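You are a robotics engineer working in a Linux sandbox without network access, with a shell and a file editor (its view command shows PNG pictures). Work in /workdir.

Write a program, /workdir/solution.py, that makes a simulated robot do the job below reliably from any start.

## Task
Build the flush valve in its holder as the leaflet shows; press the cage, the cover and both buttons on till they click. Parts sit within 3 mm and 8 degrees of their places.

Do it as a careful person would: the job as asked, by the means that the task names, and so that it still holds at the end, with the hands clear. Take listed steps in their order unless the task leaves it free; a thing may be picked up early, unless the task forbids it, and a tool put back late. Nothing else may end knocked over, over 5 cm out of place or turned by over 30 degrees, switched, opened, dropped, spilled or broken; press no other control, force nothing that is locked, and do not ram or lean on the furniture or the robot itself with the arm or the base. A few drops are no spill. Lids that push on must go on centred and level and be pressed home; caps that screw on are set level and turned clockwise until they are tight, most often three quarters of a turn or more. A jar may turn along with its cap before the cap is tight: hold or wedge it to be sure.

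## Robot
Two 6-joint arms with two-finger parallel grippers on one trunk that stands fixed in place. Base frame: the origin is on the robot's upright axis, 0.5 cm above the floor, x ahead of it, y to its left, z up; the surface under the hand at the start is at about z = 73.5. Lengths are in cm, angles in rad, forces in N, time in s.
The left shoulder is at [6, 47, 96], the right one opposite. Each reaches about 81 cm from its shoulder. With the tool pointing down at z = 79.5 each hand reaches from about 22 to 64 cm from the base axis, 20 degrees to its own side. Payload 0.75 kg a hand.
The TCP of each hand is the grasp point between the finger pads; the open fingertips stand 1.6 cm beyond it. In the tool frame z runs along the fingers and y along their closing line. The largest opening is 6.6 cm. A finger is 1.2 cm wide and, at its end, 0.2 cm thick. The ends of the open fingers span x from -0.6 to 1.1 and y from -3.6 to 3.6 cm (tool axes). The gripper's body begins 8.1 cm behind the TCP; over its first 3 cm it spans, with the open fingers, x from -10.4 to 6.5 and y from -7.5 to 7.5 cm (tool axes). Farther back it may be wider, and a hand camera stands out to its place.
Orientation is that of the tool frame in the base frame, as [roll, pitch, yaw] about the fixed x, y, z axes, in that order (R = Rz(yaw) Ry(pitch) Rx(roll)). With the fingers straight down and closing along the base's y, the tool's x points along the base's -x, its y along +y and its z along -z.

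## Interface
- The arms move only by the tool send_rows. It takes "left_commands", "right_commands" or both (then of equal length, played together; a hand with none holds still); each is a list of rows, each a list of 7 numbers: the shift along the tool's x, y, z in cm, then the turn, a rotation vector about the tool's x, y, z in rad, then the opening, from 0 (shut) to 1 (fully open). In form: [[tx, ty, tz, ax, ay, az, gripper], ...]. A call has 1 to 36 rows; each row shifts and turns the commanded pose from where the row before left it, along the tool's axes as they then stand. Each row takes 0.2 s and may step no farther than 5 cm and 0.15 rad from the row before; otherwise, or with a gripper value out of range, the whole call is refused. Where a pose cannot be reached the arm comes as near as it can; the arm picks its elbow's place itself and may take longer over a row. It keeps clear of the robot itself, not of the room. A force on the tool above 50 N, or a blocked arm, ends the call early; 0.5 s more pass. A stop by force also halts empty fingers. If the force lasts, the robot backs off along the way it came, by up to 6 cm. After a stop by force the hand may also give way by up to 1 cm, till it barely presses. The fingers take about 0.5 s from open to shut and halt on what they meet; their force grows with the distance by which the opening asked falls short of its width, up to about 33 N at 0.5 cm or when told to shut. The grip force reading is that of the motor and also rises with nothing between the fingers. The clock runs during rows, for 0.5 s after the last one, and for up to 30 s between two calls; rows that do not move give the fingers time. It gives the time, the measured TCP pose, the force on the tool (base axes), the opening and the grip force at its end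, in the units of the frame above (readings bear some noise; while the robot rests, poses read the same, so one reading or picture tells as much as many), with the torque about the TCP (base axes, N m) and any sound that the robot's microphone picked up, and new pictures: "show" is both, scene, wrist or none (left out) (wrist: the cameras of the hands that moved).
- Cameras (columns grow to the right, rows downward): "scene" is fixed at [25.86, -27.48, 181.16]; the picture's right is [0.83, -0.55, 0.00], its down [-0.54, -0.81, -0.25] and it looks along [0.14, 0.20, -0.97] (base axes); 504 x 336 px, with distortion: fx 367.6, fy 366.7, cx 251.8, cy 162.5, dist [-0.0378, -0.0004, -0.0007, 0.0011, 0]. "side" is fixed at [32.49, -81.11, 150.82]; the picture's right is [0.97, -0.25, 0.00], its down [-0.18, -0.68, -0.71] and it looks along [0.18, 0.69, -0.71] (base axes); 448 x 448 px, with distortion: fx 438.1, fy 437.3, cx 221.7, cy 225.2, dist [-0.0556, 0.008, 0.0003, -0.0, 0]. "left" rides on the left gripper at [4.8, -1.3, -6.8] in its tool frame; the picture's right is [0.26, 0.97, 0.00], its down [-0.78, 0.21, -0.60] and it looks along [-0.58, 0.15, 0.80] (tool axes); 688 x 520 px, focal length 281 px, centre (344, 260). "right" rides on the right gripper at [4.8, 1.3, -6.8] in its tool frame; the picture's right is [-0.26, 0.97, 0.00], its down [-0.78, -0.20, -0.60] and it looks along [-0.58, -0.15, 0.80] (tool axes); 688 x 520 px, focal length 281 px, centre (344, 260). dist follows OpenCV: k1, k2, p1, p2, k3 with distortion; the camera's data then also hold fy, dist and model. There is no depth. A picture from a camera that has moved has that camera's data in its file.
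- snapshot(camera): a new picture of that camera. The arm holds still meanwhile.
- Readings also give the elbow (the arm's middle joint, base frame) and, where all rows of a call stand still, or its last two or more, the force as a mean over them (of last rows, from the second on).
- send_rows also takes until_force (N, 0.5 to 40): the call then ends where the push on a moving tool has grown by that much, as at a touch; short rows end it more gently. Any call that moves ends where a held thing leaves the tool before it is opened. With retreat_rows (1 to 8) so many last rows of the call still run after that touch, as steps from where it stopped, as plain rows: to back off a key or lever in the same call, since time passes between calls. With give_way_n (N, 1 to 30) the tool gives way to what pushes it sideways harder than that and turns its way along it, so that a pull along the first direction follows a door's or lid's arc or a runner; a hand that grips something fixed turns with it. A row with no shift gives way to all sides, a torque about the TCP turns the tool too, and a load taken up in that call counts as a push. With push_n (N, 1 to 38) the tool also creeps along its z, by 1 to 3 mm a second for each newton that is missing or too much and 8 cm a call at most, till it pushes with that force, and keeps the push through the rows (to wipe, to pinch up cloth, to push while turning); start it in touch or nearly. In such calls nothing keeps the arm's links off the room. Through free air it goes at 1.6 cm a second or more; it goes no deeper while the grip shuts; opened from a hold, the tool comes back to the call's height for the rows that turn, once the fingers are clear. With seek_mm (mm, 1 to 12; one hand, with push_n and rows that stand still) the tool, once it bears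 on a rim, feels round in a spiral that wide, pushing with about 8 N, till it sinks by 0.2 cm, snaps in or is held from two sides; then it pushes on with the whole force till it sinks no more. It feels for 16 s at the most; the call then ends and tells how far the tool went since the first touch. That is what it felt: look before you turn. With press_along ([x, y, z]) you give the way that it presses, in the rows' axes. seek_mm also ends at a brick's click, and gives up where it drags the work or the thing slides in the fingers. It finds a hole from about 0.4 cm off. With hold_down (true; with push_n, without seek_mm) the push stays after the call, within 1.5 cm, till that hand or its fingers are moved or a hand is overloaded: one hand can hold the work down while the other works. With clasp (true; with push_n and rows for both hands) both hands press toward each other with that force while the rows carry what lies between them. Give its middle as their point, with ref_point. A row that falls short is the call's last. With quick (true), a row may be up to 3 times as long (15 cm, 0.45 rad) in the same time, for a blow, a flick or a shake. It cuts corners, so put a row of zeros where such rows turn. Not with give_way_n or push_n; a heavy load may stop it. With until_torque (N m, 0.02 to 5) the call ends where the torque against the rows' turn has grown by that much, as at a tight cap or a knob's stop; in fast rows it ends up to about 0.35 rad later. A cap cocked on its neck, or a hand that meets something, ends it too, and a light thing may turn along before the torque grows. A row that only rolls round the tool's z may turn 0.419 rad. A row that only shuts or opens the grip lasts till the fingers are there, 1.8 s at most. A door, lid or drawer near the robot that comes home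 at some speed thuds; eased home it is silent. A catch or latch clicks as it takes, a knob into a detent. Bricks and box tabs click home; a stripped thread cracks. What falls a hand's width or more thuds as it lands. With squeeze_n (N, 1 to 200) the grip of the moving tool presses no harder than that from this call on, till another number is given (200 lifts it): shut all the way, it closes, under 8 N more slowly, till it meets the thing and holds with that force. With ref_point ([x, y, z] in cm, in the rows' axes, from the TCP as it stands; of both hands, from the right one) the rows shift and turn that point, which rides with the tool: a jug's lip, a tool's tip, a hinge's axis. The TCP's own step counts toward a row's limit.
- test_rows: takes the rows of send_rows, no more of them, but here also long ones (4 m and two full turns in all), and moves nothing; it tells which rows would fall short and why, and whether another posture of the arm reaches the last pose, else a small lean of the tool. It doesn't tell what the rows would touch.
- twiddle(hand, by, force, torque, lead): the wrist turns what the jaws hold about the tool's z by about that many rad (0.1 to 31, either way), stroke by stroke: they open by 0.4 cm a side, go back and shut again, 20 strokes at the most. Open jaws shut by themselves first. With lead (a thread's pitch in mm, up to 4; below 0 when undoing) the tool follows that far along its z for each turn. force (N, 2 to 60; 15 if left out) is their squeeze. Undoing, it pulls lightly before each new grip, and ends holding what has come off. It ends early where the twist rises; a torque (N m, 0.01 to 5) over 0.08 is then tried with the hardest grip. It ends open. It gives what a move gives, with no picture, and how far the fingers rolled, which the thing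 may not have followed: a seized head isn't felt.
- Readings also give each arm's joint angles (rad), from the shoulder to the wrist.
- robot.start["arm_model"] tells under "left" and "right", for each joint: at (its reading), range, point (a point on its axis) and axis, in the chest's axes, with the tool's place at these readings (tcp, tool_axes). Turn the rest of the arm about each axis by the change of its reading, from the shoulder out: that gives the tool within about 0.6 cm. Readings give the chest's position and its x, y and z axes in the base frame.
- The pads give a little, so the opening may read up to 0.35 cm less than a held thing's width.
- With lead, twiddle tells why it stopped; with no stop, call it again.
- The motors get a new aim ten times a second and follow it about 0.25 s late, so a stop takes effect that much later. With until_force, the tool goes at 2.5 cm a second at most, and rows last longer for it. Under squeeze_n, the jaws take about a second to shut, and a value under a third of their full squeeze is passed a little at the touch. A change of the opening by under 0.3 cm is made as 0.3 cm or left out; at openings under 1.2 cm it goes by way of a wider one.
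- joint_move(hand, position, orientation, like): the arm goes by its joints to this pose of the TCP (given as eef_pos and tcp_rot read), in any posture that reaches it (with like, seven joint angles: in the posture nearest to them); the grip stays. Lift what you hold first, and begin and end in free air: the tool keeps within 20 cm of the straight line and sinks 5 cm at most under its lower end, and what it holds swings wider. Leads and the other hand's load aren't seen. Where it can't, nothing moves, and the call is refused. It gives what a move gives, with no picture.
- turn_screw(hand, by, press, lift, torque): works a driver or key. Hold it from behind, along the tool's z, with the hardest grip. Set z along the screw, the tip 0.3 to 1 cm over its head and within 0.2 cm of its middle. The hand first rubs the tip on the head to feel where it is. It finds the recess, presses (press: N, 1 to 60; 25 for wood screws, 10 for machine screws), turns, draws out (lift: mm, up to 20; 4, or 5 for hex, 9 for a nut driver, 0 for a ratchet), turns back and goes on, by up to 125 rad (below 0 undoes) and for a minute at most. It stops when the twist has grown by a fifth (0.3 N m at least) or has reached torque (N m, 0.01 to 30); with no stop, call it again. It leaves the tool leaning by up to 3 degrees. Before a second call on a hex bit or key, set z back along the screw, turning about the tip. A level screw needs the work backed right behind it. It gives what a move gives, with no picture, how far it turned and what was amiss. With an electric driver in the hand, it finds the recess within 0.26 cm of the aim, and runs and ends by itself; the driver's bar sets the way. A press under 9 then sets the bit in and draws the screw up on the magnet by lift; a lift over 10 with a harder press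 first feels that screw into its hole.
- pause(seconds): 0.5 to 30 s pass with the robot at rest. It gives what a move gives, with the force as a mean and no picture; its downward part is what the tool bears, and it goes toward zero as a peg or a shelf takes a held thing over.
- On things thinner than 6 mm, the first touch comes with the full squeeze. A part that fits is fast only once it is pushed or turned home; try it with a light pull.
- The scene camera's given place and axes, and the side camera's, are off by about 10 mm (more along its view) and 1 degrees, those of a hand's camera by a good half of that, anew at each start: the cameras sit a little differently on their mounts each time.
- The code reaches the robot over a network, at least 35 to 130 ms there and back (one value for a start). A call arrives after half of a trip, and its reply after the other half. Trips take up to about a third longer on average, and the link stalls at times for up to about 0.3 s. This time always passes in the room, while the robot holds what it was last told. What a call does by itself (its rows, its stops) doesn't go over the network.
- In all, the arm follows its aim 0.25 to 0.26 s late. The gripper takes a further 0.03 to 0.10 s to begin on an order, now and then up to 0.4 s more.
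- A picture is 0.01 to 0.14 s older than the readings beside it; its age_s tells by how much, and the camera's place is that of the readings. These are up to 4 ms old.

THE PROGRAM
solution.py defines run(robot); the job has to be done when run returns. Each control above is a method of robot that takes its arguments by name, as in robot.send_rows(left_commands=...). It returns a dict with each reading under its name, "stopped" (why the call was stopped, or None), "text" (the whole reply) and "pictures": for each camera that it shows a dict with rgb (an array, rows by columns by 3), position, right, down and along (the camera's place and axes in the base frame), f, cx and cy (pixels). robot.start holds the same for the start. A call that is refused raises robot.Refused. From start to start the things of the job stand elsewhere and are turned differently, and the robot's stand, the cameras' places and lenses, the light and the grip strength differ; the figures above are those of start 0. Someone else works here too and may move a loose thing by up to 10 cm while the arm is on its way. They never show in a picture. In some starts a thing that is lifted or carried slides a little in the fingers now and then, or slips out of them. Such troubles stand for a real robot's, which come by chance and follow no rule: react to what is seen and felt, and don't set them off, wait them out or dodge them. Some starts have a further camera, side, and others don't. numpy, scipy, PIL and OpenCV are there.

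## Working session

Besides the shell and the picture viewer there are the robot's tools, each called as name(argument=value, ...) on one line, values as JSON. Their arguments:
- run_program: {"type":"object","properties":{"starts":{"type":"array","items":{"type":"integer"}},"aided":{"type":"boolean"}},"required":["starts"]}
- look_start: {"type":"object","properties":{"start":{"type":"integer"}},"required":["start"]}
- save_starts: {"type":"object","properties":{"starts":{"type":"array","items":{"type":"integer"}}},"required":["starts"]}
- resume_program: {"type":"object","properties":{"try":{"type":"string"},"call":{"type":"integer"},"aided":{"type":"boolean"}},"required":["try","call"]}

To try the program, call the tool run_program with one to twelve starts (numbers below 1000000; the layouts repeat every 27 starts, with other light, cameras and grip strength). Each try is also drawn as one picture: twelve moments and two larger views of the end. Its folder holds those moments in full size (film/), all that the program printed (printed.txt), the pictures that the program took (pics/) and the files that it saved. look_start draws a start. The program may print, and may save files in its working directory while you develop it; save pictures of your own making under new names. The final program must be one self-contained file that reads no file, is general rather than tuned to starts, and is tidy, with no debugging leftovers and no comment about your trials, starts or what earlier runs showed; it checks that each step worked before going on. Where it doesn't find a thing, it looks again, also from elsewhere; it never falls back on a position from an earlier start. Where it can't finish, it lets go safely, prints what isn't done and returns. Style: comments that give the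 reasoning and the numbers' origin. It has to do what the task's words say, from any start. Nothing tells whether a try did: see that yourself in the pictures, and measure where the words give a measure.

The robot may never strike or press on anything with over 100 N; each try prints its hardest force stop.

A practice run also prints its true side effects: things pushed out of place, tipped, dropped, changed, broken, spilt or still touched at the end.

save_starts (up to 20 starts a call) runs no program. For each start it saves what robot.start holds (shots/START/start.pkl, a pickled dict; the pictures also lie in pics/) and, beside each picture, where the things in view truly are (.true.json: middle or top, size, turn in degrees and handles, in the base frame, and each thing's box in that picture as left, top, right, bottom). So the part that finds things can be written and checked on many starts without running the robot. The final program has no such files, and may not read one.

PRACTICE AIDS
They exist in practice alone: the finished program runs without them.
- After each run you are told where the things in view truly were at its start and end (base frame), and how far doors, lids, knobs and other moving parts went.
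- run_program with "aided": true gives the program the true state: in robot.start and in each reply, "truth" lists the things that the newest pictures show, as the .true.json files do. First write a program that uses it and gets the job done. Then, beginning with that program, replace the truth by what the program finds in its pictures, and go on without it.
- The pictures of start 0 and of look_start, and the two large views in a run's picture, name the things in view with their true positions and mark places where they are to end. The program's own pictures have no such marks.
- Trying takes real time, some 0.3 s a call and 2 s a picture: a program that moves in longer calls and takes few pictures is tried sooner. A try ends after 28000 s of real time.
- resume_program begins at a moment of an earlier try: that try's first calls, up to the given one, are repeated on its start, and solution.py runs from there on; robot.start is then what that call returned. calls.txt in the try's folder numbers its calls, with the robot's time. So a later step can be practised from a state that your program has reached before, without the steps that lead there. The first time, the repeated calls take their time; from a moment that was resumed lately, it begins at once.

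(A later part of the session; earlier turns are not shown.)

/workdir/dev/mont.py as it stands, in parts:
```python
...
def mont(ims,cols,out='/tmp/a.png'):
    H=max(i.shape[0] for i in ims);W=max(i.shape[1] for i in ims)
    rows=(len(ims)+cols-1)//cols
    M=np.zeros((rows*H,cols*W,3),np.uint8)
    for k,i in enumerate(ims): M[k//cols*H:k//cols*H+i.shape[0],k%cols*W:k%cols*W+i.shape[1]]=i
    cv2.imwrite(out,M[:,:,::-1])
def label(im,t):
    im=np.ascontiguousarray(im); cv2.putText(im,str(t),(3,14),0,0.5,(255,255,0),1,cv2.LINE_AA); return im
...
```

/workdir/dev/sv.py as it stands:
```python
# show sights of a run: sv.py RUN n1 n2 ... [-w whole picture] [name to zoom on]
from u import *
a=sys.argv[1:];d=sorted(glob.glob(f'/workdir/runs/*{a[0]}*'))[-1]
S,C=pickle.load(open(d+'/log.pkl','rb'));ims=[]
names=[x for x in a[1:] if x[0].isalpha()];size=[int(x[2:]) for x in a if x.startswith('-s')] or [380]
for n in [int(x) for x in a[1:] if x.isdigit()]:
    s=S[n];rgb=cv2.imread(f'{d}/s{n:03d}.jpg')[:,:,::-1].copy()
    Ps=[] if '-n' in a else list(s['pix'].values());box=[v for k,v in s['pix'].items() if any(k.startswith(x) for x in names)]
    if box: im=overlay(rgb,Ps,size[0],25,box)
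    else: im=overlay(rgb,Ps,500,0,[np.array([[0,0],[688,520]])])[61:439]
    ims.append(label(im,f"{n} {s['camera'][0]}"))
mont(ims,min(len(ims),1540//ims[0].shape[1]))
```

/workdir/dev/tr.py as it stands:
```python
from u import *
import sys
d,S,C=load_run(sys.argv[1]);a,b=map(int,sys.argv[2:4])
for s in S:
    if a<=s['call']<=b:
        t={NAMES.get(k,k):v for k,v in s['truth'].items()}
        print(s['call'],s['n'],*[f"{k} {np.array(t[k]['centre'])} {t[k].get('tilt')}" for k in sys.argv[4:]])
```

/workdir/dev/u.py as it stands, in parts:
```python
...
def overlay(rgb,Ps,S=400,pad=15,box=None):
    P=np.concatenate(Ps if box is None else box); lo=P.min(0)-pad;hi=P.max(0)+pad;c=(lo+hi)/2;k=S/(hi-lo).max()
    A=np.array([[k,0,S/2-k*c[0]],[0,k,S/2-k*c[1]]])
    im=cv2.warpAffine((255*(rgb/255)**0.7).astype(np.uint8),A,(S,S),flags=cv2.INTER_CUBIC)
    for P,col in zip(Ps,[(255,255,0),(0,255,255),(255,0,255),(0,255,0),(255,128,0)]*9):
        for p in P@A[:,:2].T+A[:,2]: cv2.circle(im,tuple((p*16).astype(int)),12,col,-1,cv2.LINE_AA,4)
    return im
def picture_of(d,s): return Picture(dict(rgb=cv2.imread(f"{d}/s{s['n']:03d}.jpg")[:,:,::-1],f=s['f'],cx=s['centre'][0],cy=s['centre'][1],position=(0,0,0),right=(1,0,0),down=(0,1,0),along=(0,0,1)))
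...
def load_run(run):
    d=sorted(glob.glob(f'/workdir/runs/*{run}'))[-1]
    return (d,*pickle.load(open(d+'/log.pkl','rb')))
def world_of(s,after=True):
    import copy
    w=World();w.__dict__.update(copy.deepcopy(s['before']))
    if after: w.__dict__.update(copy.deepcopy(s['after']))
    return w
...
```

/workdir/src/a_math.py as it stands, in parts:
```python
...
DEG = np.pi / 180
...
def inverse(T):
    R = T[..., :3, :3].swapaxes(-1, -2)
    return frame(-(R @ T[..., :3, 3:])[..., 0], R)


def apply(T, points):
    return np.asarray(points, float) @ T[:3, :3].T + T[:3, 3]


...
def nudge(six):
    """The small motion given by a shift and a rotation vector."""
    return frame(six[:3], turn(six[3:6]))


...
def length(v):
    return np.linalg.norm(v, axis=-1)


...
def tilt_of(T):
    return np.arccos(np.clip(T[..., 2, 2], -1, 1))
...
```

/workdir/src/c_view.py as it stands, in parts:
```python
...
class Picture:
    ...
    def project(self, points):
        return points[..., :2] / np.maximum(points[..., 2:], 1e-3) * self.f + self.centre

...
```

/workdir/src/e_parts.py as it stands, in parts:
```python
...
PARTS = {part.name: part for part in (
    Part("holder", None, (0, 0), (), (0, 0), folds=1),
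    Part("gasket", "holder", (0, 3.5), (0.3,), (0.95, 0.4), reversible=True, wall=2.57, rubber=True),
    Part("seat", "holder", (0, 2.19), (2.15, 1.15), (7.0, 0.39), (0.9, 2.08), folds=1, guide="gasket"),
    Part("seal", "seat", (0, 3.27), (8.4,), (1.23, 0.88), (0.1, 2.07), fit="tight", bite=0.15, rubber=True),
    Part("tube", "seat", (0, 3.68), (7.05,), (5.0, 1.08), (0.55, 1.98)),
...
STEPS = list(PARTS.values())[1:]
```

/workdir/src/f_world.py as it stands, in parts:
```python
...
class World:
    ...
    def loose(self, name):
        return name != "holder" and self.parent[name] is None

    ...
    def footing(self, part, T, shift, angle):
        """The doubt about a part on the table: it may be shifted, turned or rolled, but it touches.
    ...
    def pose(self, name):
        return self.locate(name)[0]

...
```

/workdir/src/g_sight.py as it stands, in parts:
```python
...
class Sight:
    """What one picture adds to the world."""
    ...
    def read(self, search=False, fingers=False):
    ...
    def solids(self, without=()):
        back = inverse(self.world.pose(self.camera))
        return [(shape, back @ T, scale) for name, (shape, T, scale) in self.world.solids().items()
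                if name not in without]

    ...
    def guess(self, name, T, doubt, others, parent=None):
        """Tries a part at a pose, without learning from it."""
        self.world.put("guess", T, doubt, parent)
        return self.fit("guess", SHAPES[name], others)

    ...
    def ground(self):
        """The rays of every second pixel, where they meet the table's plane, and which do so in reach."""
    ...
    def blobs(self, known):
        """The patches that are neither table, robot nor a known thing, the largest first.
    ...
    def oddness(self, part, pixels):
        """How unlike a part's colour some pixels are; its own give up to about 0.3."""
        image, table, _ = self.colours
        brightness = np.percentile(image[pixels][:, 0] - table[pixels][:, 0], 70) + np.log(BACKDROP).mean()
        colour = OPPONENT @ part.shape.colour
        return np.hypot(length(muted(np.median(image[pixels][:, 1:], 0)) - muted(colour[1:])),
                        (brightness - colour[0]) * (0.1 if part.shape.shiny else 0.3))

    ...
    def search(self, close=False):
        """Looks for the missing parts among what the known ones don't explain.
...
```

```bash
cd /workdir && W=140 dev/lg 040_start408 14 125 'aim|settle' | head -120
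```

```text
14 #8 l 9
16 #9 r 7
16 #10 l 11
16 #11 r 9
16 #12 l 7
16 #13 r 7
16 #14 l 11
16 #15 r 8
16 #16 l 9
16 #17 r 7
16 #18 l 10
16 #19 r 9
16 #20 l 11
16 #21 r 9
16 #22 l 7
16 #23 r 7
16 #24 l 11
16 #25 r 8
16 #26 l 9
16 #27 r 7
16 #28 l 10
16 #29 r 9
16 == gasket
16 plan gasket left tilt 20 stops 0 costs 0.00 1.41
18 #30 l 4
22 #31 l 3
23 gap 0.66 expected 0.77 20.50
25 #32 l 3 gasket:0.80/1.3
25 in hand change [1.3 0.9 0.4 0. -0.4 0.8] 0.65
26 travel room 1.14 3.12 1.14
28 #33 l 5 gasket:0.72/0.1
29 #34 r 9 gasket:0.75/2.0
29 error [2.3 1.7 31. 0.4 -0.3 0. ] [2. 0.7 31.8 0.7 -0.4 0. ]
30 sink 0 [-1.1 -0.2 22.9 -0.3 0.3 0. ] [-7.0, 4.8, 0.7] 0.65
31 sink 0 [-1.4 -1.6 11.8 -0.5 0.2 0. ] [0.2, -0.8, 0.7] 0.65
32 #35 l 5 gasket:0.67/1.1
33 #36 r 9 gasket:0.74/1.5
33 error [-1.4 -1.6 11.8 -0.5 0.2 0. ] [-1.4 -1.6 11.6 -0.4 0.1 0. ]
35 sink 0 [-0.5 -1.6 0.4 -0.4 0.4 0. ] [-2.4, 2.0, 2.8] 0.65
37 #37 l 5 gasket:0.71/0.8
38 #38 r 9 gasket:0.72/1.1
38 error [-0.4 -1.3 -0.2 -0.2 0.1 0. ] [-0.3 -1.5 -0.1 -1.1 0.1 0. ]
41 #39 l 5 gasket:0.71/0.6
42 #40 r 9 gasket:0.75/1.2
42 error [-0.4 -1.7 -0.5 -0.2 0.1 0. ] [-0.1 -1.4 -0.2 -0.7 -0.2 -0. ]
46 #41 l 6
47 #42 r 9
47 placed [7. 7.5] [-0. -1.5 0. -0.1 -0.6 -0. ]
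47 == seat
47 plan seat left tilt 30 stops 0 costs 0.09 0.13
50 #43 l 4
53 #44 l 3
54 gap 0.65 expected 0.75 23.80
56 #45 l 3 seat:0.68/0.1
59 #46 l 5 seat:0.67/0.2
60 #47 r 11 seat:0.65/1.8
60 error [-1.2 -0.1 47. 0.1 0.1 -0.6] [-1.6 0.1 46.9 0.5 0.4 -0.8]
61 sink 0 [3. 1.2 41.2 0. -0.4 -0.3] [-4.7, 7.0, -0.8] 0.65
62 sink 1 [1.9 -0.5 32. -0.2 -0.2 -0.6] [0.1, 0.7, 1.4] 0.65
63 sink 0 [2.8 0.5 30.1 0.1 -0.4 -0.6] [1.1, -1.3, 1.5] 0.65
64 #48 l 5 seat:0.66/0.9
65 #49 r 10 seat:0.64/2.0
65 error [2.8 0.5 30.1 0.1 -0.4 -0.6] [2.5 0.7 29.2 -0. -0.6 -0.5]
67 sink 0 [1.7 -0.5 19. 0. -0. -0.5] [-0.3, 0.3, 0.9] 0.65
68 sink 1 [-0.2 -0.6 13.4 -0.2 0.1 -0.3] [-1.1, 0.2, 0.8] 0.65
70 #50 l 5 seat:0.68/0.5
71 #51 r 10 seat:0.62/1.5
71 error [-0.2 -0.6 13.3 -0.2 0.1 -0.3] [-0.7 0.4 12.8 0.2 0.1 -0.6]
72 #52 l 5 seat:0.68/1.0
73 #53 r 10 seat:0.62/1.4
73 error [-0.7 -0.9 12.8 0.2 0.1 -0.6] [-0.7 -1. 12.8 0.2 0.1 -0.6]
76 sink 0 [-0.1 1. 11. 0.1 0. 0.2] [-1.8, 1.5, 5.6] 0.65
77 sink 3 [-0.2 1.8 11. 0.4 0.2 -0.1] [-2.0, -0.6, 14.1] 0.62
78 sink 4 [-0.2 1.6 11. 0.3 0. -0. ] [-0.7, 0.5, 10.9] 0.62
80 #54 l 3 seat:0.38/3.3 gasket:0.30/2.1
80 refit in hand 0.71 3.37
80 in hand change [-3.1 12.8 0.9 10.2 2.9 -5.8] 0.65
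81 #55 r 9 seat:0.69/1.2
81 error [-0.1 1. 11. 0.1 0. -0. ] [-3.3 13.8 10.7 10.3 2.7 -5.8]
83 #56 l 5 seat:0.71/1.3
84 #57 r 9 seat:0.71/1.1 gasket:0.39/2.1
84 error [-2.6 15. 24.3 10.1 2.6 -5.7] [-2.9 15.8 24.8 11.1 2.9 -5.9]
86 sink 0 [-0.4 1.4 20.9 0.4 0.2 0.1] [-2.0, 2.1, 4.1] 0.65
87 sink 2 [-0.3 3.1 20.9 0.8 -0. -0. ] [-0.1, -0.1, 12.0] 0.65
88 sink 4 [0. 1.9 20.8 0.3 -0.3 0.2] [-6.2, 6.8, 5.6] 0.65
90 #58 l 6 seat:0.72/1.1 gasket:0.38/1.0
90 in hand change [0.5 -1.6 0.5 -2. -0.5 -0.3] 0.62
91 #59 r 10 seat:0.66/0.8
91 error [-0.2 4. 20.9 0.5 -0.3 0.2] [0.5 2. 20.5 -1.8 -0.9 -0.1]
93 sink 0 [0.1 -0.2 29.5 -0.1 -0.1 -0.1] [8.1, -8.2, -0.8] 0.65
94 #60 l 6 seat:0.69/0.9 gasket:0.34/1.6
95 #61 r 10 seat:0.64/0.6
95 error [0.1 -0.2 29.5 -0.1 -0.1 -0.1] [0.1 0.1 29.4 0. -0.2 0.1]
97 sink 0 [0.6 -0.8 21.1 0.1 -0.1 -0.2] [-4.6, 3.0, 6.2] 0.65
98 sink 2 [0.4 2.2 21. 0.6 -0.2 -0.2] [-2.2, 1.6, 8.5] 0.62
99 sink 4 [-0.1 2.1 20.9 -0. -0.1 0.5] [-7.1, 7.7, 5.7] 0.62
101 #62 l 6 seat:0.70/1.6 gasket:0.37/1.3
101 in hand change [0.5 -1.9 0.5 -1.7 -0.5 -1.7] 0.62
102 #63 r 10 seat:0.67/1.5
102 error [0.4 2.5 21. -0.1 -0.3 0.6] [0.9 0.9 20.5 -1.6 -0.7 -1.2]
103 sink 6 [-0.1 0.3 20.5 -0.1 -0. 0. ] [5.4, -5.3, 4.9] 0.62
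104 sink 10 [-0.4 -2.2 19.9 -0.1 0. -0.1] [-1.7, 1.7, 7.5] 0.62
105 sink 10 [-0.4 0.7 19.9 0. -0.1 0.1] [-0.8, -0.2, 12.1] 0.62
106 sink 14 [-1.1 2. 19.7 0.1 0.1 0.2] [-0.8, 1.8, 18.0] 0.62
107 sink 16 [-0.9 1.5 19.8 0.3 -0.2 0.1] [6.7, -4.1, 13.5] 0.62
109 #64 l 6 seat:0.65/1.3 gasket:0.36/2.4
109 in hand change [0.9 -2.2 1.1 -2.1 -0.8 -0.2] 0.62
110 #65 r 10 seat:0.66/1.0
110 error [0.6 2.4 20.3 0.3 -0.5 0.1] [1.5 0.4 20.6 -1.7 -1.4 -0.2]
112 sink 0 [-0.6 0.5 29.1 0.2 0.1 -0.2] [5.0, -5.7, -1.5] 0.62
113 #66 l 6 seat:0.66/0.9 gasket:0.37/1.9
114 #67 r 9 seat:0.61/1.6 gasket:0.32/1.0
114 error [-0.6 0.5 29.1 0.2 0.1 -0.2] [-0.3 0.3 29.3 0.2 0.1 -0. ]
117 sink 0 [0.7 3.5 21.3 0.7 -0.2 -0. ] [-5.9, 5.2, 3.1] 0.62
118 sink 4 [-0. 3. 21. 0.4 -0.1 0.1] [4.7, -4.0, 10.3] 0.62
120 #68 l 6 seat:0.66/0.8 gasket:0.32/1.1
121 #69 r 10 seat:0.65/1.7
121 error [-0.6 1.6 20.7 -0. 0. -0. ] [0.2 2.2 20.2 0.2 -0.8 0.3]
123 sink 0 [-5.5 -3.9 25.2 -0.9 1. 0.4] [-6.3, 6.5, -0.6] 0.62
124 #70 l 6 seat:0.65/1.1 gasket:0.33/1.0
```

```bash
cd /workdir && dev/py dev/tr.py 040_start408 14 260 gasket seat | cut -c1-150 | head -60; cat src/k_fit.py
```

```text
14 8 gasket [58.5 19.2 74.5] 0 seat [35.   3.9 79.7] 0
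16 9 gasket [58.5 19.2 74.5] 0 seat [35.   3.9 79.7] 0
16 10 gasket [58.5 19.2 74.5] 0 seat [35.   3.9 79.7] 0
16 11 gasket [58.5 19.2 74.5] 0 seat [35.   3.9 79.7] 0
16 12 gasket [58.5 19.2 74.5] 0 seat [35.   3.9 79.7] 0
16 13 gasket [58.5 19.2 74.5] 0 seat [35.   3.9 79.7] 0
16 14 gasket [58.5 19.2 74.5] 0 seat [35.   3.9 79.7] 0
16 15 gasket [58.5 19.2 74.5] 0 seat [35.   3.9 79.7] 0
16 16 gasket [58.5 19.2 74.5] 0 seat [35.   3.9 79.7] 0
16 17 gasket [58.5 19.2 74.5] 0 seat [35.   3.9 79.7] 0
16 18 gasket [58.5 19.2 74.5] 0 seat [35.   3.9 79.7] 0
16 19 gasket [58.5 19.2 74.5] 0 seat [35.   3.9 79.7] 0
16 20 gasket [58.5 19.2 74.5] 0 seat [35.   3.9 79.7] 0
16 21 gasket [58.5 19.2 74.5] 0 seat [35.   3.9 79.7] 0
16 22 gasket [58.5 19.2 74.5] 0 seat [35.   3.9 79.7] 0
16 23 gasket [58.5 19.2 74.5] 0 seat [35.   3.9 79.7] 0
16 24 gasket [58.5 19.2 74.5] 0 seat [35.   3.9 79.7] 0
16 25 gasket [58.5 19.2 74.5] 0 seat [35.   3.9 79.7] 0
16 26 gasket [58.5 19.2 74.5] 0 seat [35.   3.9 79.7] 0
16 27 gasket [58.5 19.2 74.5] 0 seat [35.   3.9 79.7] 0
16 28 gasket [58.5 19.2 74.5] 0 seat [35.   3.9 79.7] 0
16 29 gasket [58.5 19.2 74.5] 0 seat [35.   3.9 79.7] 0
18 30 gasket [58.5 19.2 74.5] 0 seat [35.   3.9 79.7] 0
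22 31 gasket [58.5 19.2 74.5] 0 seat [35.   3.9 79.7] 0
25 32 gasket [58.9 18.9 78.1] 1 seat [35.   3.9 79.7] 0
28 33 gasket [53.7  7.3 81. ] 1 seat [35.   3.9 79.7] 0
29 34 gasket [53.7  7.3 81. ] 1 seat [35.   3.9 79.7] 0
32 35 gasket [53.5  7.6 79. ] 1 seat [35.   3.9 79.7] 0
33 36 gasket [53.5  7.6 79. ] 1 seat [35.   3.9 79.7] 0
37 37 gasket [53.5  7.4 77.8] 1 seat [35.   3.9 79.7] 0
38 38 gasket [53.5  7.4 77.8] 1 seat [35.   3.9 79.7] 0
41 39 gasket [53.5  7.4 77.8] 1 seat [35.   3.9 79.7] 0
42 40 gasket [53.5  7.4 77.8] 1 seat [35.   3.9 79.7] 0
46 41 gasket [53.5  7.4 77.8] 1 seat [35.   3.9 79.7] 0
47 42 gasket [53.5  7.4 77.8] 1 seat [35.   3.9 79.7] 0
50 43 gasket [53.5  7.4 77.8] 1 seat [35.   3.9 79.7] 0
53 44 gasket [53.5  7.4 77.8] 1 seat [35.   3.9 79.7] 0
56 45 gasket [53.5  7.4 77.8] 1 seat [35.   4.1 82.9] 0
59 46 gasket [53.5  7.4 77.8] 1 seat [53.5  5.7 86.4] 0
60 47 gasket [53.5  7.4 77.8] 1 seat [53.5  5.7 86.4] 0
64 48 gasket [53.5  7.4 77.8] 1 seat [53.4  5.4 84.8] 1
65 49 gasket [53.5  7.4 77.8] 1 seat [53.4  5.4 84.8] 1
70 50 gasket [53.6  7.5 77.8] 0 seat [53.4  5.6 83.1] 1
71 51 gasket [53.6  7.5 77.8] 0 seat [53.4  5.6 83.1] 1
72 52 gasket [53.6  7.5 77.8] 0 seat [53.4  5.6 83.1] 1
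73 53 gasket [53.6  7.5 77.8] 0 seat [53.4  5.6 83.1] 1
80 54 gasket [55.   7.6 78. ] 11 seat [53.7  5.6 82.7] 11
81 55 gasket [55.   7.6 78. ] 11 seat [53.7  5.6 82.8] 11
83 56 gasket [55.   7.6 78. ] 11 seat [53.7  5.6 84.1] 10
84 57 gasket [55.   7.6 78. ] 11 seat [53.7  5.6 84.1] 10
90 58 gasket [55.1  7.5 78.1] 12 seat [53.7  5.6 83.9] 2
91 59 gasket [55.   7.5 78.1] 13 seat [53.7  5.6 83.9] 2
94 60 gasket [55.   7.5 78.1] 11 seat [53.4  5.6 84.8] 0
95 61 gasket [55.   7.5 78.1] 11 seat [53.4  5.6 84.8] 0
101 62 gasket [55.1  7.5 78.1] 12 seat [53.6  5.5 83.9] 2
102 63 gasket [55.1  7.5 78.1] 12 seat [53.6  5.5 83.9] 2
109 64 gasket [55.3  7.4 78.1] 14 seat [53.6  5.5 84. ] 2
110 65 gasket [55.3  7.4 78.1] 14 seat [53.6  5.5 84. ] 2
113 66 gasket [55.4  7.4 78.1] 0 seat [53.4  5.6 84.8] 0
114 67 gasket [55.4  7.4 78.1] 0 seat [53.4  5.6 84.8] 0
from j_scout import *  #DEV


# ---------------------------------------------------------------------------
# Putting one held part in its place, with the other hand's camera watching.
# ---------------------------------------------------------------------------
def jostle(world):
    """The seat only lies on its gasket, so a touch may shift and rock it with all that it carries."""
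    if world.parent["seat"] == "holder":
        A = adjoint(frame(2.2 * UP))
        world.loosen("seat", A @ spread((0.05, 0.05, 0.01), 0.5 * DEG) @ A.T)


def check_axis(world, part, sights):
    """Makes sure of how a part in a hand or on the valve is turned round its axis, or slid along it."""
    name, parent = part.name, world.parent[part.name]
    doubt = spread((0.05, 0.05, 0.05 if part.folds else 0.15), (DEG, DEG, 5 * DEG))
    poses = world.value[name] @ np.array([frame(), *part.false_spins, *part.false_shifts])
    merits = np.array([sum(s.guess(name, P, doubt, s.solids({name}), parent).merit for s in sights) for P in poses])
    # The right pose leads the wrong ones by about 0.1 or more.
    if merits.max() > merits[0] + 0.06:
        note("spun", name, offset(poses[0], poses[merits.argmax()])[2::3], merits[0], merits.max())  #DEV
        world.put(name, poses[merits.argmax()], doubt, parent)
        for sight in sights:
            sight.follow(name)


class Fitting:
    def __init__(self, arm, part, move):
        self.arm, self.watcher, self.part, self.move, self.world = arm, arm.other, part, move, arm.world
        self.entries = np.array(part.entries) * self.world.scale
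        # Below these heights it is sure to be in each lead-in.
        self.insides = np.maximum(self.entries - part.bite, 0.25)
        self.planned_hold = inverse(arm.planner.grips(part)[move.grip])
        self.take_aim()

    def take_aim(self, guide=None):
        """Fixes the goal on the holder, so that it doesn't follow a host that the hand pushes aside."""
        world = self.world
        goal = self.part.turned_like(place_of(world, self.part), self.move.end)
        self.nose = self.part.nose * world.scale * bool(guide)
        if guide:
            top = apply(inverse(goal) @ world.pose(guide), SHAPES[guide].height * world.scale * UP)
            goal = goal @ frame((top - self.nose) * (1, 1, 0))
        self.goal = inverse(world.pose("holder")) @ goal

    @property
    def error(self):
        """Shift of the part's nose and turn of the part, from the goal."""
        T = self.world.pose(self.part.name)
        goal = self.part.turned_like(self.world.pose("holder") @ self.goal, T)
        return offset(goal @ frame(self.nose), T @ frame(self.nose))

    @property
    def height(self):
        return self.error[2]

    @property
    def clicked(self):
        return self.part.clicks and self.part.name in self.world.clicked

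    @property
    def led(self):
        """Tight rubber leans as it is pushed; a hand that leant along would only cock it more."""
        return self.part.rubber and self.part.tight and self.height < self.insides[0]

    def tool_for(self, height):
        world, part = self.world, self.part
        hold = world.value[part.name]
        if self.led:
            hold = about(apply(hold, part.shape.middle), self.planned_hold[:3, :3] @ hold[:3, :3].T) @ hold
        return world.pose("holder") @ self.goal @ frame(height * UP) @ inverse(hold)

    def look(self, shift=0.12, angle=2.5 * DEG, spin=False):
        """Both cameras see how the part sits in the hand, given about how far it may have slid and pivoted."""
        arm = self.arm
        e0 = self.error  #DEV
        clear = [arm.check_hold(shift, angle), self.part.name in self.watcher.look().seen]
        # Rubber bends in the grip, and then matches its model less well.
        if not any(clear) and not self.part.rubber:
            raise Setback("it doesn't show clearly in the hand")
        if spin or len(self.part.false_shifts):
            check_axis(self.world, self.part, (arm.sight, self.watcher.sight))
        note("error", *(e / np.repeat([.1, DEG], 3) for e in (e0, self.error)))  #DEV
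        pivoted = length(offset(self.planned_hold, self.world.value[self.part.name])[3:])
        room = hand_shapes(arm.gap)[2].distance(self.tool_for(0.8)[None], arm.planner.obstacles())[0]
        if pivoted > (8 if room < 0 and not self.led else 25) * DEG:
            raise Setback("it has turned too far in the fingers")

    def ease_and_look(self):
        self.arm.slide(self.arm.pose, push=0)
        jostle(self.world)
        self.look()

    def square(self, within):
        return length(self.error[:2]) < within and length(self.error[3:]) < 5 * DEG

    def bring(self, hold):
        """Brings the watcher to its post and, unless it is on its way in already, the part over its place."""
        part, arm, watcher = self.part, self.arm, self.watcher
        entry, end = self.entries[0], self.move.end
        busy = [raised(end, h) @ inverse(hold) for h in (entry, 0, entry + 2.5, entry + 6.5)]
        focus = end[:3, 3] + UP * (0.6 * entry + 0.3 * part.shape.height)
        post = arm.planner.vantage(watcher.side, focus, UP, (16, 19, 22, 26, 31, 37), (30, 40, 20, 10),
                                   busy + [backed_off(busy[1])], apply(raised(end, entry), part.shape.skin[::3]))
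        watcher.opening = 1.0
        early = post is not None and arm.planner.arm_gaps(watcher.side, watcher.joints_for(post)).min() > 6
        # Without a margin, the working hand is never sent away to make room for the watcher.
        early = early and watcher.try_move(post, margin=0)
        if not self.move.threaded:
            arm.move_to(busy[2], margin=3 if early else 10)
        if post is not None and not early:
            if arm.planner.arm_gaps(watcher.side, watcher.joints_for(post)).min() < 3:
                watcher.park()
            watcher.try_move(post, margin=0)

    def sink(self, level, most, push=0, stride=0.8):
        """Lowers the part to a height or a click, pushing with up to most newtons. Gives the last push."""
        arm, astray = self.arm, length(self.error[:2]) + 0.3
        for _ in range(50):
            before = self.height
            # Pushed hard onto a rim, a part makes the soft arm skid sideways.
            skids = push > 12 and length(self.error[:2]) > astray
            if before < level or self.clicked or skids:
                break
            step = np.clip(before - max(level - 0.15, -0.1), 0.15, stride)
            arm.slide(self.tool_for(before - step), 0.4, push=push)
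            note("sink", round(push), self.error / np.repeat([.1, DEG], 3), arm.reply[arm.side + "_force"], arm.gap)  #DEV
            lag = step - (before - self.height)
            stuck = lag > 0.7 * step
            if stuck and push >= most:
                break
            # An arm that lags bears down with about 6 N a cm, but also sideways; so its lag is
            # turned into a straight push for the next step, and slow going is met with short steps.
            push = np.clip(push + 6 * (lag - 0.05) + 3 * stuck, 0, most)
            stride = np.clip(2 * (step - lag), 0.2, 0.8)
        return push

    def back_out(self, entry):
        self.arm.slide(raised(self.arm.pose, max(entry + 1.3 - self.height, 0.5)))
        jostle(self.world)

    def enter(self):
        """Gets the part past its lead-ins. The arm scatters by a millimetre, so it may take some tries."""
        arm, failures = self.arm, 0
        while self.height > self.insides[-1] and not self.clicked:
            k = np.argmax(self.height > self.insides)
            entry, inside, guide = self.entries[k], self.insides[k], None if k else self.part.guide
            depth = max(entry - 0.52, 0.18)
            self.take_aim(guide)
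            self.sink(entry + 1, 8)
            self.look(0.05, 1.5 * DEG, spin=failures > 0)
            self.take_aim(guide)
            nose = apply(self.world.value[self.part.name], self.nose)
            arm.settle(self.tool_for(min(entry + 0.35, self.height)), nose)
            self.sink(depth, 4)
            self.ease_and_look()
            # If it is stuck although centred, the fit is a tight one and wants a firm push.
            # Only rubber and catches need their full force right at the lead-in.
            if self.height > inside and self.square(0.1 + 0.02 * failures):
                firm = 14 + failures * (4 if self.part.rubber or self.part.clicks else 1)
                self.sink(depth - 0.05, min(firm, HARDEST_PUSH), push=6, stride=0.2)
                self.ease_and_look()
            if self.height > inside and not self.clicked:
                failures += 1
                if failures > 7:
                    raise Setback("it doesn't go in")
                self.back_out(entry)

    def press_home(self, forces):
        """Presses in rounds, each harder, and looks between them: the part may have slid in the fingers."""
        part, arm = self.part, self.arm
        for most in forces:
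            self.take_aim()
            hold = self.world.value[part.name]
            # Under a hard push the pads and the gasket give by up to 3 mm.
            push = self.sink(-0.35 if part.clicks else 0.12, most, stride=0.25 if part.tight else 0.8)
            if not part.clicks and self.height < 0.12:
                arm.slide(self.tool_for(self.height - 0.15), push=push + 3)
            self.ease_and_look()
            if self.clicked or not part.clicks and self.height < 0.17:
                return
            # Once the fingers slide on it, a harder push would only make them skid down its side.
            if part.top and offset(hold, self.world.value[part.name])[2] > 0.2:
                return
            if part.clicks and not self.square(0.15):
                # Drawn back a little, a jammed part comes free and can be squared up.
                arm.slide(self.tool_for(self.height + 0.4), push=0)

    def run(self):
        self.bring(self.world.value[self.part.name])
        self.look(spin=True)
        if self.move.threaded and abs(self.error[5]) > 10 * DEG and not self.clicked:
            self.back_out(self.entries[0])
        self.enter()
        if self.move.threaded or self.part.tight and not self.part.rubber:
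            self.press_home((20, 28, HARDEST_PUSH))
        else:
            # A loose part that hangs is mostly just wedged by the hand, and drops home once it
            # is let go. Tight rubber stays where it is, and can then be taken with flat fingers.
            self.press_home((14 if self.part.tight else 10,))

    def run_from_above(self):
        """Presses the part home with the fingers on its top; this takes no friction, as a push by the grip does."""
        world, part, arm = self.world, self.part, self.arm

        def over_top():
            T = part.turned_like(world.pose(part.name), self.move.end)
            return T @ arm.planner.grips(self.move.kind)[self.move.grip]

        arm.opening = 2 * self.move.kind.half_widths[self.move.grip] * world.scale / WIDEST
        arm.move_to(backed_off(over_top()))
        self.bring(inverse(over_top()) @ self.move.end)
        for height in (1, 0):
            arm.look()
            self.watcher.look()
            arm.slide(raised(over_top(), height), 0.6)
        arm.settle(over_top())
        arm.slide(raised(over_top(), -HOVER), 0.3, push=1)
        before = world.value[part.name]
        world.hand_over(part.name, arm.side)
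        try:
            # It may stand 2 mm higher than it looks; the click or the force ends the push.
            self.sink(-0.6 if part.clicks else -0.3, HARDEST_PUSH, push=3, stride=0.25)
            arm.slide(arm.pose, push=0)
        finally:
            # It has followed the fingers down, but its lead-in has kept it from following them sideways.
            world.hand_over(part.name, part.carrier)
            world.value[part.name] = before @ frame(UP * offset(before, world.value[part.name])[2])
        arm.slide(raised(arm.pose, 1), 0.6)
        arm.back_off(0.7)
```

```bash
cd /workdir && cat > dev/prev.py <<'E'
from u import *
names=[p.name for p in STEPS]
D=collections.defaultdict(list)
for pat in sys.argv[1:]:
  for d in sorted(glob.glob(f'/workdir/runs/{pat}*')):
    S,C=pickle.load(open(d+'/log.pkl','rb'))
    for a,b in zip(S,S[1:]):
        w=a['before'];n=w['in_work']
        if n and b['call']==a['call']+1 and w['parent'][n]==a['camera'].split()[0] and n!='gasket':
            p=names[names.index(n)-1]
            v=[s['sup'].get(p,(0,0,0)) for s in (a,b)]
            m=[x[0]-.004*x[1]**2 for x in v if x[2]>30]
            D[p].append((max(m) if m else 9,d[-12:],a['n'],[(round(float(x[0]),2),round(x[2])) for x in v]))
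for p,v in D.items():
    v.sort();m=np.array([x[0] for x in v]);print(p,len(v),'blind',np.sum(m>2),np.percentile(m[m<2],[0,1,5,50,95,100]),v[:2])
E
dev/py dev/prev.py 039 038 035; dev/py dev/prev.py 040_start408; dev/py dev/sv.py 040_start408 52 53 54 55 60 61 gasket -s300
```

```text
gasket 209 blind 14 [0.3  0.35 0.42 0.72 0.88 0.93] [(np.float64(0.3019347153765523), '035_start330', 54, [(0.31, 68), (0.42, 23)]), (np.float64(0.3355818329351399), '035_start328', 56, [(0.36, 60), (0.87, 22)])]
seat 174 blind 0 [0.59 0.7  0.72 0.77 0.84 0.89] [(np.float64(0.5870409895320211), '035_start326', 69, [(0.55, 232), (0.6, 239)]), (np.float64(0.6946285294902792), '035_start326', 65, [(0.62, 230), (0.71, 329)])]
seal 132 blind 0 [0.6  0.7  0.74 0.82 0.87 0.96] [(np.float64(0.5977530610775537), '039_start401', 86, [(0.75, 16), (0.6, 37)]), (np.float64(0.691895171792773), '035_start333', 82, [(0.67, 36), (0.69, 38)])]
tube 132 blind 0 [0.27 0.68 0.72 0.8  0.88 0.91] [(np.float64(0.2716924531332547), '039_start398', 108, [(0.33, 104), (0.3, 80)]), (np.float64(0.6815334101604191), '039_start396', 89, [(0.62, 102), (0.68, 144)])]
green float 132 blind 0 [0.66 0.71 0.75 0.81 0.86 0.9 ] [(np.float64(0.6568261792319888), '035_start333', 106, [(0.72, 134), (0.68, 77)]), (np.float64(0.7025842630683172), '035_start324', 112, [(0.74, 86), (0.69, 84)])]
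blue float 214 blind 41 [0.46 0.49 0.58 0.77 0.89 0.94] [(np.float64(0.45688337605769036), '/038_start50', 149, [(0.79, 25), (0.47, 61)]), (np.float64(0.4947032006814802), '039_start399', 134, [(0.5, 77), (0.0, 0)])]
cage 152 blind 0 [0.64 0.65 0.68 0.76 0.89 0.93] [(np.float64(0.6362996802179699), '039_start395', 146, [(0.67, 75), (0.67, 261)]), (np.float64(0.6454306804128247), '/038_start50', 168, [(0.65, 150), (0.65, 302)])]
pipe 219 blind 0 [0.27 0.31 0.54 0.73 0.82 0.88] [(np.float64(0.27005016191147496), '/038_start77', 205, [(0.0, 0), (0.29, 108)]), (np.float64(0.29689639056331163), '/038_start77', 207, [(0.0, 0), (0.32, 106)])]
cover 136 blind 0 [0.65 0.66 0.68 0.76 0.81 0.84] [(np.float64(0.6540216299669385), '/038_start48', 189, [(0.57, 156), (0.66, 143)]), (np.float64(0.6586910677478683), '/038_start48', 187, [(0.58, 138), (0.66, 142)])]
funnel 158 blind 2 [0.5  0.61 0.76 0.89 0.93 0.97] [(np.float64(0.49521887036088325), '038_start353', 187, [(0.52, 154), (0.8, 25)]), (np.float64(0.5487144420716192), '038_start353', 191, [(0.56, 168), (0.82, 29)])]
big button 152 blind 0 [0.49 0.51 0.6  0.71 0.78 0.85] [(np.float64(0.49132823246593216), '035_start326', 225, [(0.37, 80), (0.49, 60)]), (np.float64(0.4991386296162002), '035_start326', 227, [(0.33, 74), (0.5, 62)])]
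gasket 341 blind 0 [0.23 0.28 0.34 0.45 0.52 0.75] [(np.float64(0.23009656337732842), '040_start408', 128, [(0.23, 56), (0.52, 24)]), (np.float64(0.24850991198945974), '040_start408', 116, [(0.26, 53), (0.48, 24)])]
```

View /tmp/a.png

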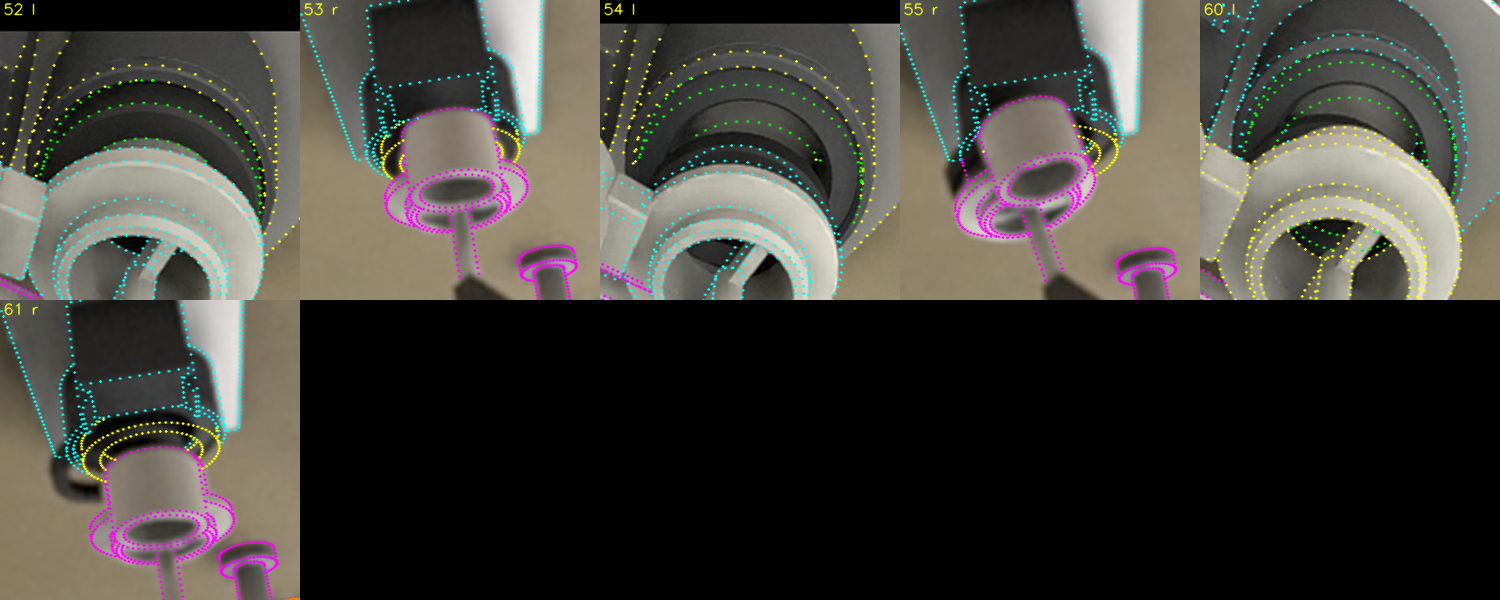

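```bash
cd /workdir && W=130 dev/lg 040_start413 23 125 'aim|settle|#[0-9]+ . [0-9]+$' | head -50; dev/py dev/tr.py 040_start413 30 45 gasket "green float" | tail -1;  grep -n "within gasket\|found" runs/040_start413/log.txt | sed -n 1,40p | cut -c1-120 | tail -22
```

```text
23 gap 0.69 expected 0.75 11.80
25 #32 l 5 gasket:0.72/1.7
25 in hand change [1.7 0.9 -0.1 -0.2 -0.9 0.9] 0.69
27 DROP gasket on green float [57.3 18.4 2.5]
30 SETBACK gasket dropped on purpose
35 #33 l 8 gasket:0.11/0.9
38 #34 r 6 gasket:0.21/1.6
44 #37 l 9 gasket:0.18/0.5
47 #38 r 11 gasket:0.19/0.7
53 #41 l 9 gasket:0.12/0.9
55 #42 r 10 gasket:0.11/0.6
57 #43 l 7 gasket:0.22/1.0
61 #45 l 7 gasket:0.20/0.6
63 #46 r 7 gasket:0.10/0.6
65 #47 l 5 gasket:0.16/1.5
69 #49 l 10 gasket:0.15/1.2
71 #50 r 11 gasket:0.23/1.7
73 #51 l 8 gasket:0.14/0.9
94 choose [4.2 4.2 4.9]
94 choose [5.2 5.1 4.1 3.9 3.9 3.8 4. 4. 4.6 5.2 5.2 5.4 3.9 3.8 3.4 4.3 4.1 4.1 3.8 3.8 3.7 4.2 4.3 4. 4. 3.2 2.7 2.9 3.5 4. 3.6 
94 placed [0. 5.6] [2.4 -3.3 -0.8 6.4 4.8 -0.3]
94 SETBACK gasket it is on the valve
94 plan gasket left tilt 20 stops 0 costs 1.68 1.62
97 #61 l 6 gasket:0.34/3.1
100 #62 l 4 gasket:0.23/2.2
102 gap 0.00 expected 0.75 17.50
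104 SETBACK gasket the fingers missed it
124 #71 l 9 gasket:0.32/1.4
44 37 gasket [56.9 18.4 76.3] 27 green float [56.9 20.2 75.6] 0
2:0 found [('blue float', 1.14), ('small button', 1.02), ('seal', 1.13), ('green float', 1.11), ('big button', 1.07)] mi
4:0 found [('pipe', 1.21)] missing 7 38.97
7:2 found [('funnel', 1.14), ('gasket', 1.19), ('tube', 1.26)] missing 4 17.95
10:4 found [('cover', 1.05)] missing {'seat', 'holder', 'cage'} 14.02
15:8 found [('cage', 1.04)] missing {'seat', 'holder'} 6.05
18:12 found [('holder', 1.13)] missing {'seat'} 0.82
22:16 found [('seat', 1.02)] missing set() 5.90
393:674 within gasket 0.95 [56.8 19.2 2.1] 150.00
394:674 found [('gasket', 0.95)] missing set() 1.13
451:742 found [('seat', 1.08)] missing {'green float'} 4.78
585:886 found [('green float', 1.19)] missing set() 1.32
665:990 found [('blue float', 0.97)] missing set() 0.58
829:1181 found [('cover', 1.14)] missing set() 1.41
```

```bash
cd /workdir && cat > dev/at.py <<'E'
# at.py RUN from to x y [radius] [max]: crops round a spot
from u import *
d,S,C=load_run(sys.argv[1]);a,b,x,y=map(float,sys.argv[2:6]);R=float((sys.argv[6:]+[7])[0]);M=int((sys.argv[7:]+[10])[0])
ims=[]
for n in range(int(a),min(int(b),len(S))):
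    s=S[n];w=world_of(s);pic=picture_of(d,s)
    p=apply(inverse(w.pose(s['camera'])),np.array([x,y,1.]))
    uv=pic.project(p[None])[0]
    if p[2]>0 and 0<uv[0]<688 and 0<uv[1]<520 and length(p)<42:
        r=R*pic.f/p[2]
        ims.append(label(overlay(pic.rgb,list(s['pix'].values()),300,0,[np.array([uv-r,uv+r])]),f"{n} {length(p):.0f}"))
mont(ims[:M],5)
E
dev/py dev/at.py 040_start406 44 80 48.5 30 10 5; cp /tmp/a.png /tmp/b.png; dev/py dev/at.py 040_start413 33 64 57 20 8 5; dev/py -c "
import cv2,numpy as np
a,b=cv2.imread('/tmp/a.png'),cv2.imread('/tmp/b.png');cv2.imwrite('/tmp/a.png',np.vstack([a,b]))"; W=130 dev/lg 040_start406 50 150 'aim|settle|#[0-9]+ . [0-9]+$' | head -40
```

```text
51 choose [8.1 8.1 7.8]
51 placed [7.5 8.3] [-3. 2.1 1.4 1.9 2.9 -0. ]
51 plan gasket right tilt 20 stops 0 costs 1.67 1.43
58 gap 0.58 expected 0.78 11.10
59 #45 r 5 gasket:0.71/1.5
59 in hand change [-0.3 -0.3 0.3 -1.8 0.9 -0.1] 0.58
61 #46 r 5 gasket:0.70/0.2
62 #47 l 11 gasket:0.64/0.5
62 error [-4.3 0.1 1.4 -0.3 3.9 0. ] [-4.4 0.4 1.4 -0.6 4. 0. ]
63 sink 0 [-0. -0. -0.6 -0. 0.3 0. ] [6.1, 7.7, -1.0] 0.58
66 #48 r 4 gasket:0.72/0.5
67 #49 l 11 gasket:0.72/0.3
67 error [-1. 0.5 -0.7 -0.3 0. 0. ] [-0.3 0.6 -0.3 0. 0.5 -0. ]
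72 placed [7.3 7.8] [-0.4 0.6 -0.2 -0.1 1.1 0. ]
72 == seat
72 plan seat left tilt 30 stops 0 costs 0.00 0.00
80 gap 0.67 expected 0.77 32.90
82 #54 l 5 seat:0.70/0.5
84 DROP seat on blue float [48.2 30.8 3.2]
87 SETBACK seat dropped on purpose
92 #55 l 11 seat:0.20/3.2 blue float:0.17/1.8
101 #59 r 10 seat:0.20/0.8 blue float:0.30/2.4
103 #60 l 1 seat:0.16/1.4 blue float:0.16/1.0
107 #62 l 9 seat:0.13/2.6 blue float:0.16/1.0
109 #63 r 10 seat:0.34/1.5 blue float:0.35/2.3
111 #64 l 5 seat:0.12/1.8 blue float:0.26/0.6
115 #66 l 7 seat:0.15/2.0 blue float:0.26/1.6
119 #68 l 4 seat:0.18/1.5 blue float:0.18/1.6
123 #70 l 9 seat:0.14/1.2 blue float:0.19/1.5
127 #72 l 11 seat:0.13/1.1 blue float:0.16/1.0
131 #74 r 1 seat:0.23/2.1 blue float:0.31/1.0
135 #76 l 4 seat:0.31/1.4 blue float:0.16/3.7
137 #77 r 8 seat:0.33/1.3
141 #78 l 2 blue float:0.17/1.3
142 #79 r 9 seat:0.32/2.3
142 choose [3.3 3.3 3.4 3.2 2.9 2.7 2.2 2.5]
142 choose [3.1 2.7 2.9 2.1 2.6 2.6 2. 2.2 2.3 2.4 2.3 3. 3.4 2.5 2.5 2.4 2.3 2.4 3. 2.8 2.9 2.6 2.7 3.2 3.3 2.9 2.3 2.8 2.6 2.7 2
142 placed [0. 3.] [-1.1 -2.4 15. 30.2 -0.5 1.3]
144 sim 311.70 real 429.18 pictures 80
```

View /tmp/a.png

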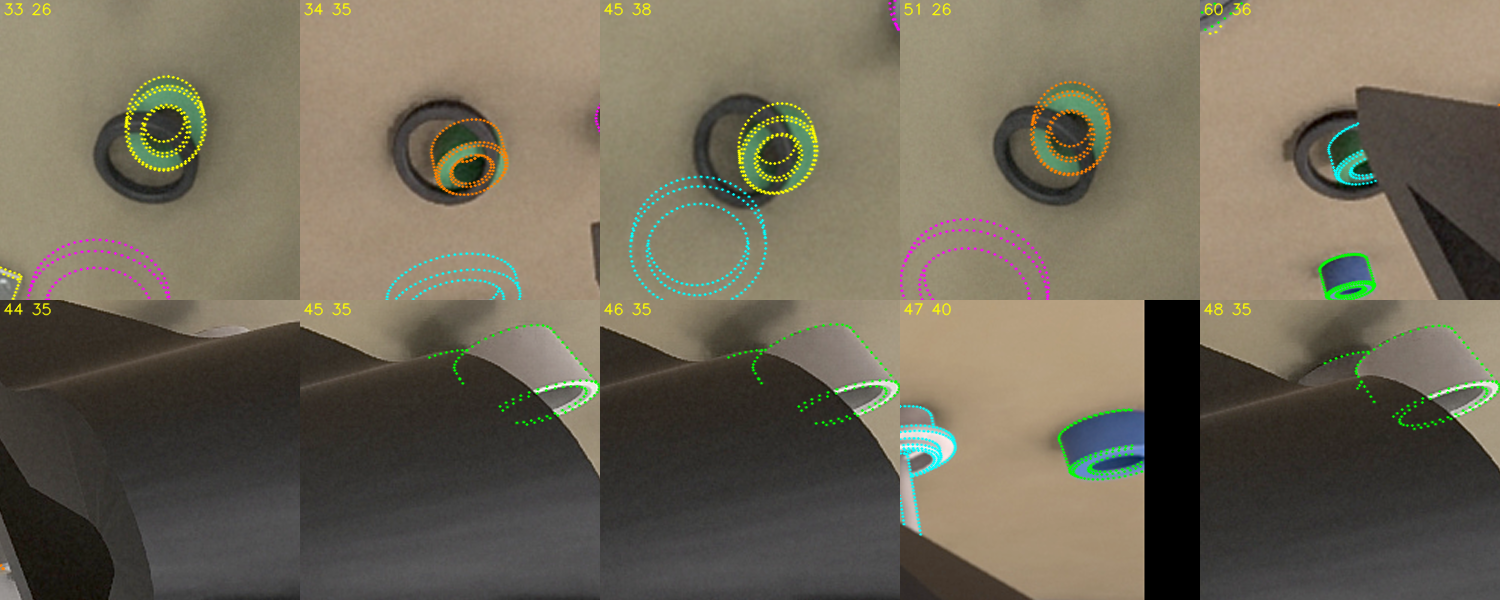

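```bash
cd /workdir && dev/py dev/at.py 040_start406 55 80 48.5 30 12 5; cat > dev/why.py <<'E'
# why.py RUN part n...: the guesses of a close search
from u import *
import g_sight
g_sight.note=lambda *a:print('  note',*[np.round(x,2) if isinstance(x,(float,np.ndarray)) else x for x in a])
d,S,C=load_run(sys.argv[1]);N=sys.argv[2]
_rec=Sight.recognise
def recognise(self, guesses, names):
    others, found = self.solids(names), []
    for score, name, T in guesses:
        fit = self.guess(name, T, self.world.footing(PARTS[name], T, 0.3, 12 * DEG), others)
        P=T@nudge(fit.step)
        found.append((round(0.5 * score + fit.merit,2),name,round(score,2),round(fit.merit,2),round(fit.support,2),round(fit.amount),round(tilt_of(T)/DEG),round(tilt_of(P)/DEG),str(P[:3,3].round(1))))
    for f in sorted(found)[::-1][:3]: print('   ',*f)
    print('    --',len(guesses))
    return _rec(self,guesses,names)
Sight.recognise=recognise
for n in map(int,sys.argv[3:]):
    s=S[n];w=world_of(s,False);w.missing.add(N)
    sg=Sight(w,picture_of(d,s),s['camera'].split()[0]);t=time.time();print(n,w.missing)
    sg.read();print('  ',[(int(b.sum()),bool(wh),np.median(sg.ground[1][b],0).round()[:2],round(float(sg.oddness(PARTS[N],b)),2)) for b,h,wh in sg.blobs([x for x in w.things if x in sg.seen or not w.loose(x)])]);sg.search(True);print('  ',w.missing,round(time.time()-t))
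E
dev/py dev/why.py 040_start413 gasket 33 34 51; dev/py dev/why.py 040_start406 seat 55 72
```

```text
33 {'gasket'}
   [(255, True, array([57., 18.]), 0.15)]
    -- 0
   {'gasket'} 1
34 {'gasket'}
   [(133, True, array([58., 19.]), 0.17)]
    0.9 gasket 0.32 0.74 0.75 130 165 155 [57.2 19.6  1.6]
    0.89 gasket 0.32 0.73 0.74 132 165 154 [57.1 19.6  1.7]
    -- 2
   {'gasket'} 3
51 {'gasket'}
   [(259, True, array([57., 18.]), 0.15)]
    -- 0
   {'gasket'} 1
55 {'seat'}
   [(2029, True, array([48., 31.]), 0.07)]
    0.79 blue float 0.52 0.53 0.54 203 0 0 [46.6 34.9  0. ]
    0.69 seat 0.85 0.26 0.3 468 0 1 [47.8 31.5 -0. ]
    0.67 seat 0.79 0.28 0.3 430 0 0 [48.2 29.7  0. ]
    -- 24
   {'blue float', 'seat'} 17
72 {'blue float', 'seat'}
   [(1967, True, array([48., 31.]), 0.07), (85, False, array([18., 27.]), 0.54)]
    0.66 seat 0.59 0.36 0.41 411 25 25 [46.9 32.7  0.9]
    0.66 blue float 0.33 0.49 0.5 201 0 0 [46.5 34.9  0. ]
    0.62 seat 0.71 0.27 0.28 462 0 1 [48.3 29.9 -0. ]
    -- 23
   {'blue float', 'seat'} 4
```

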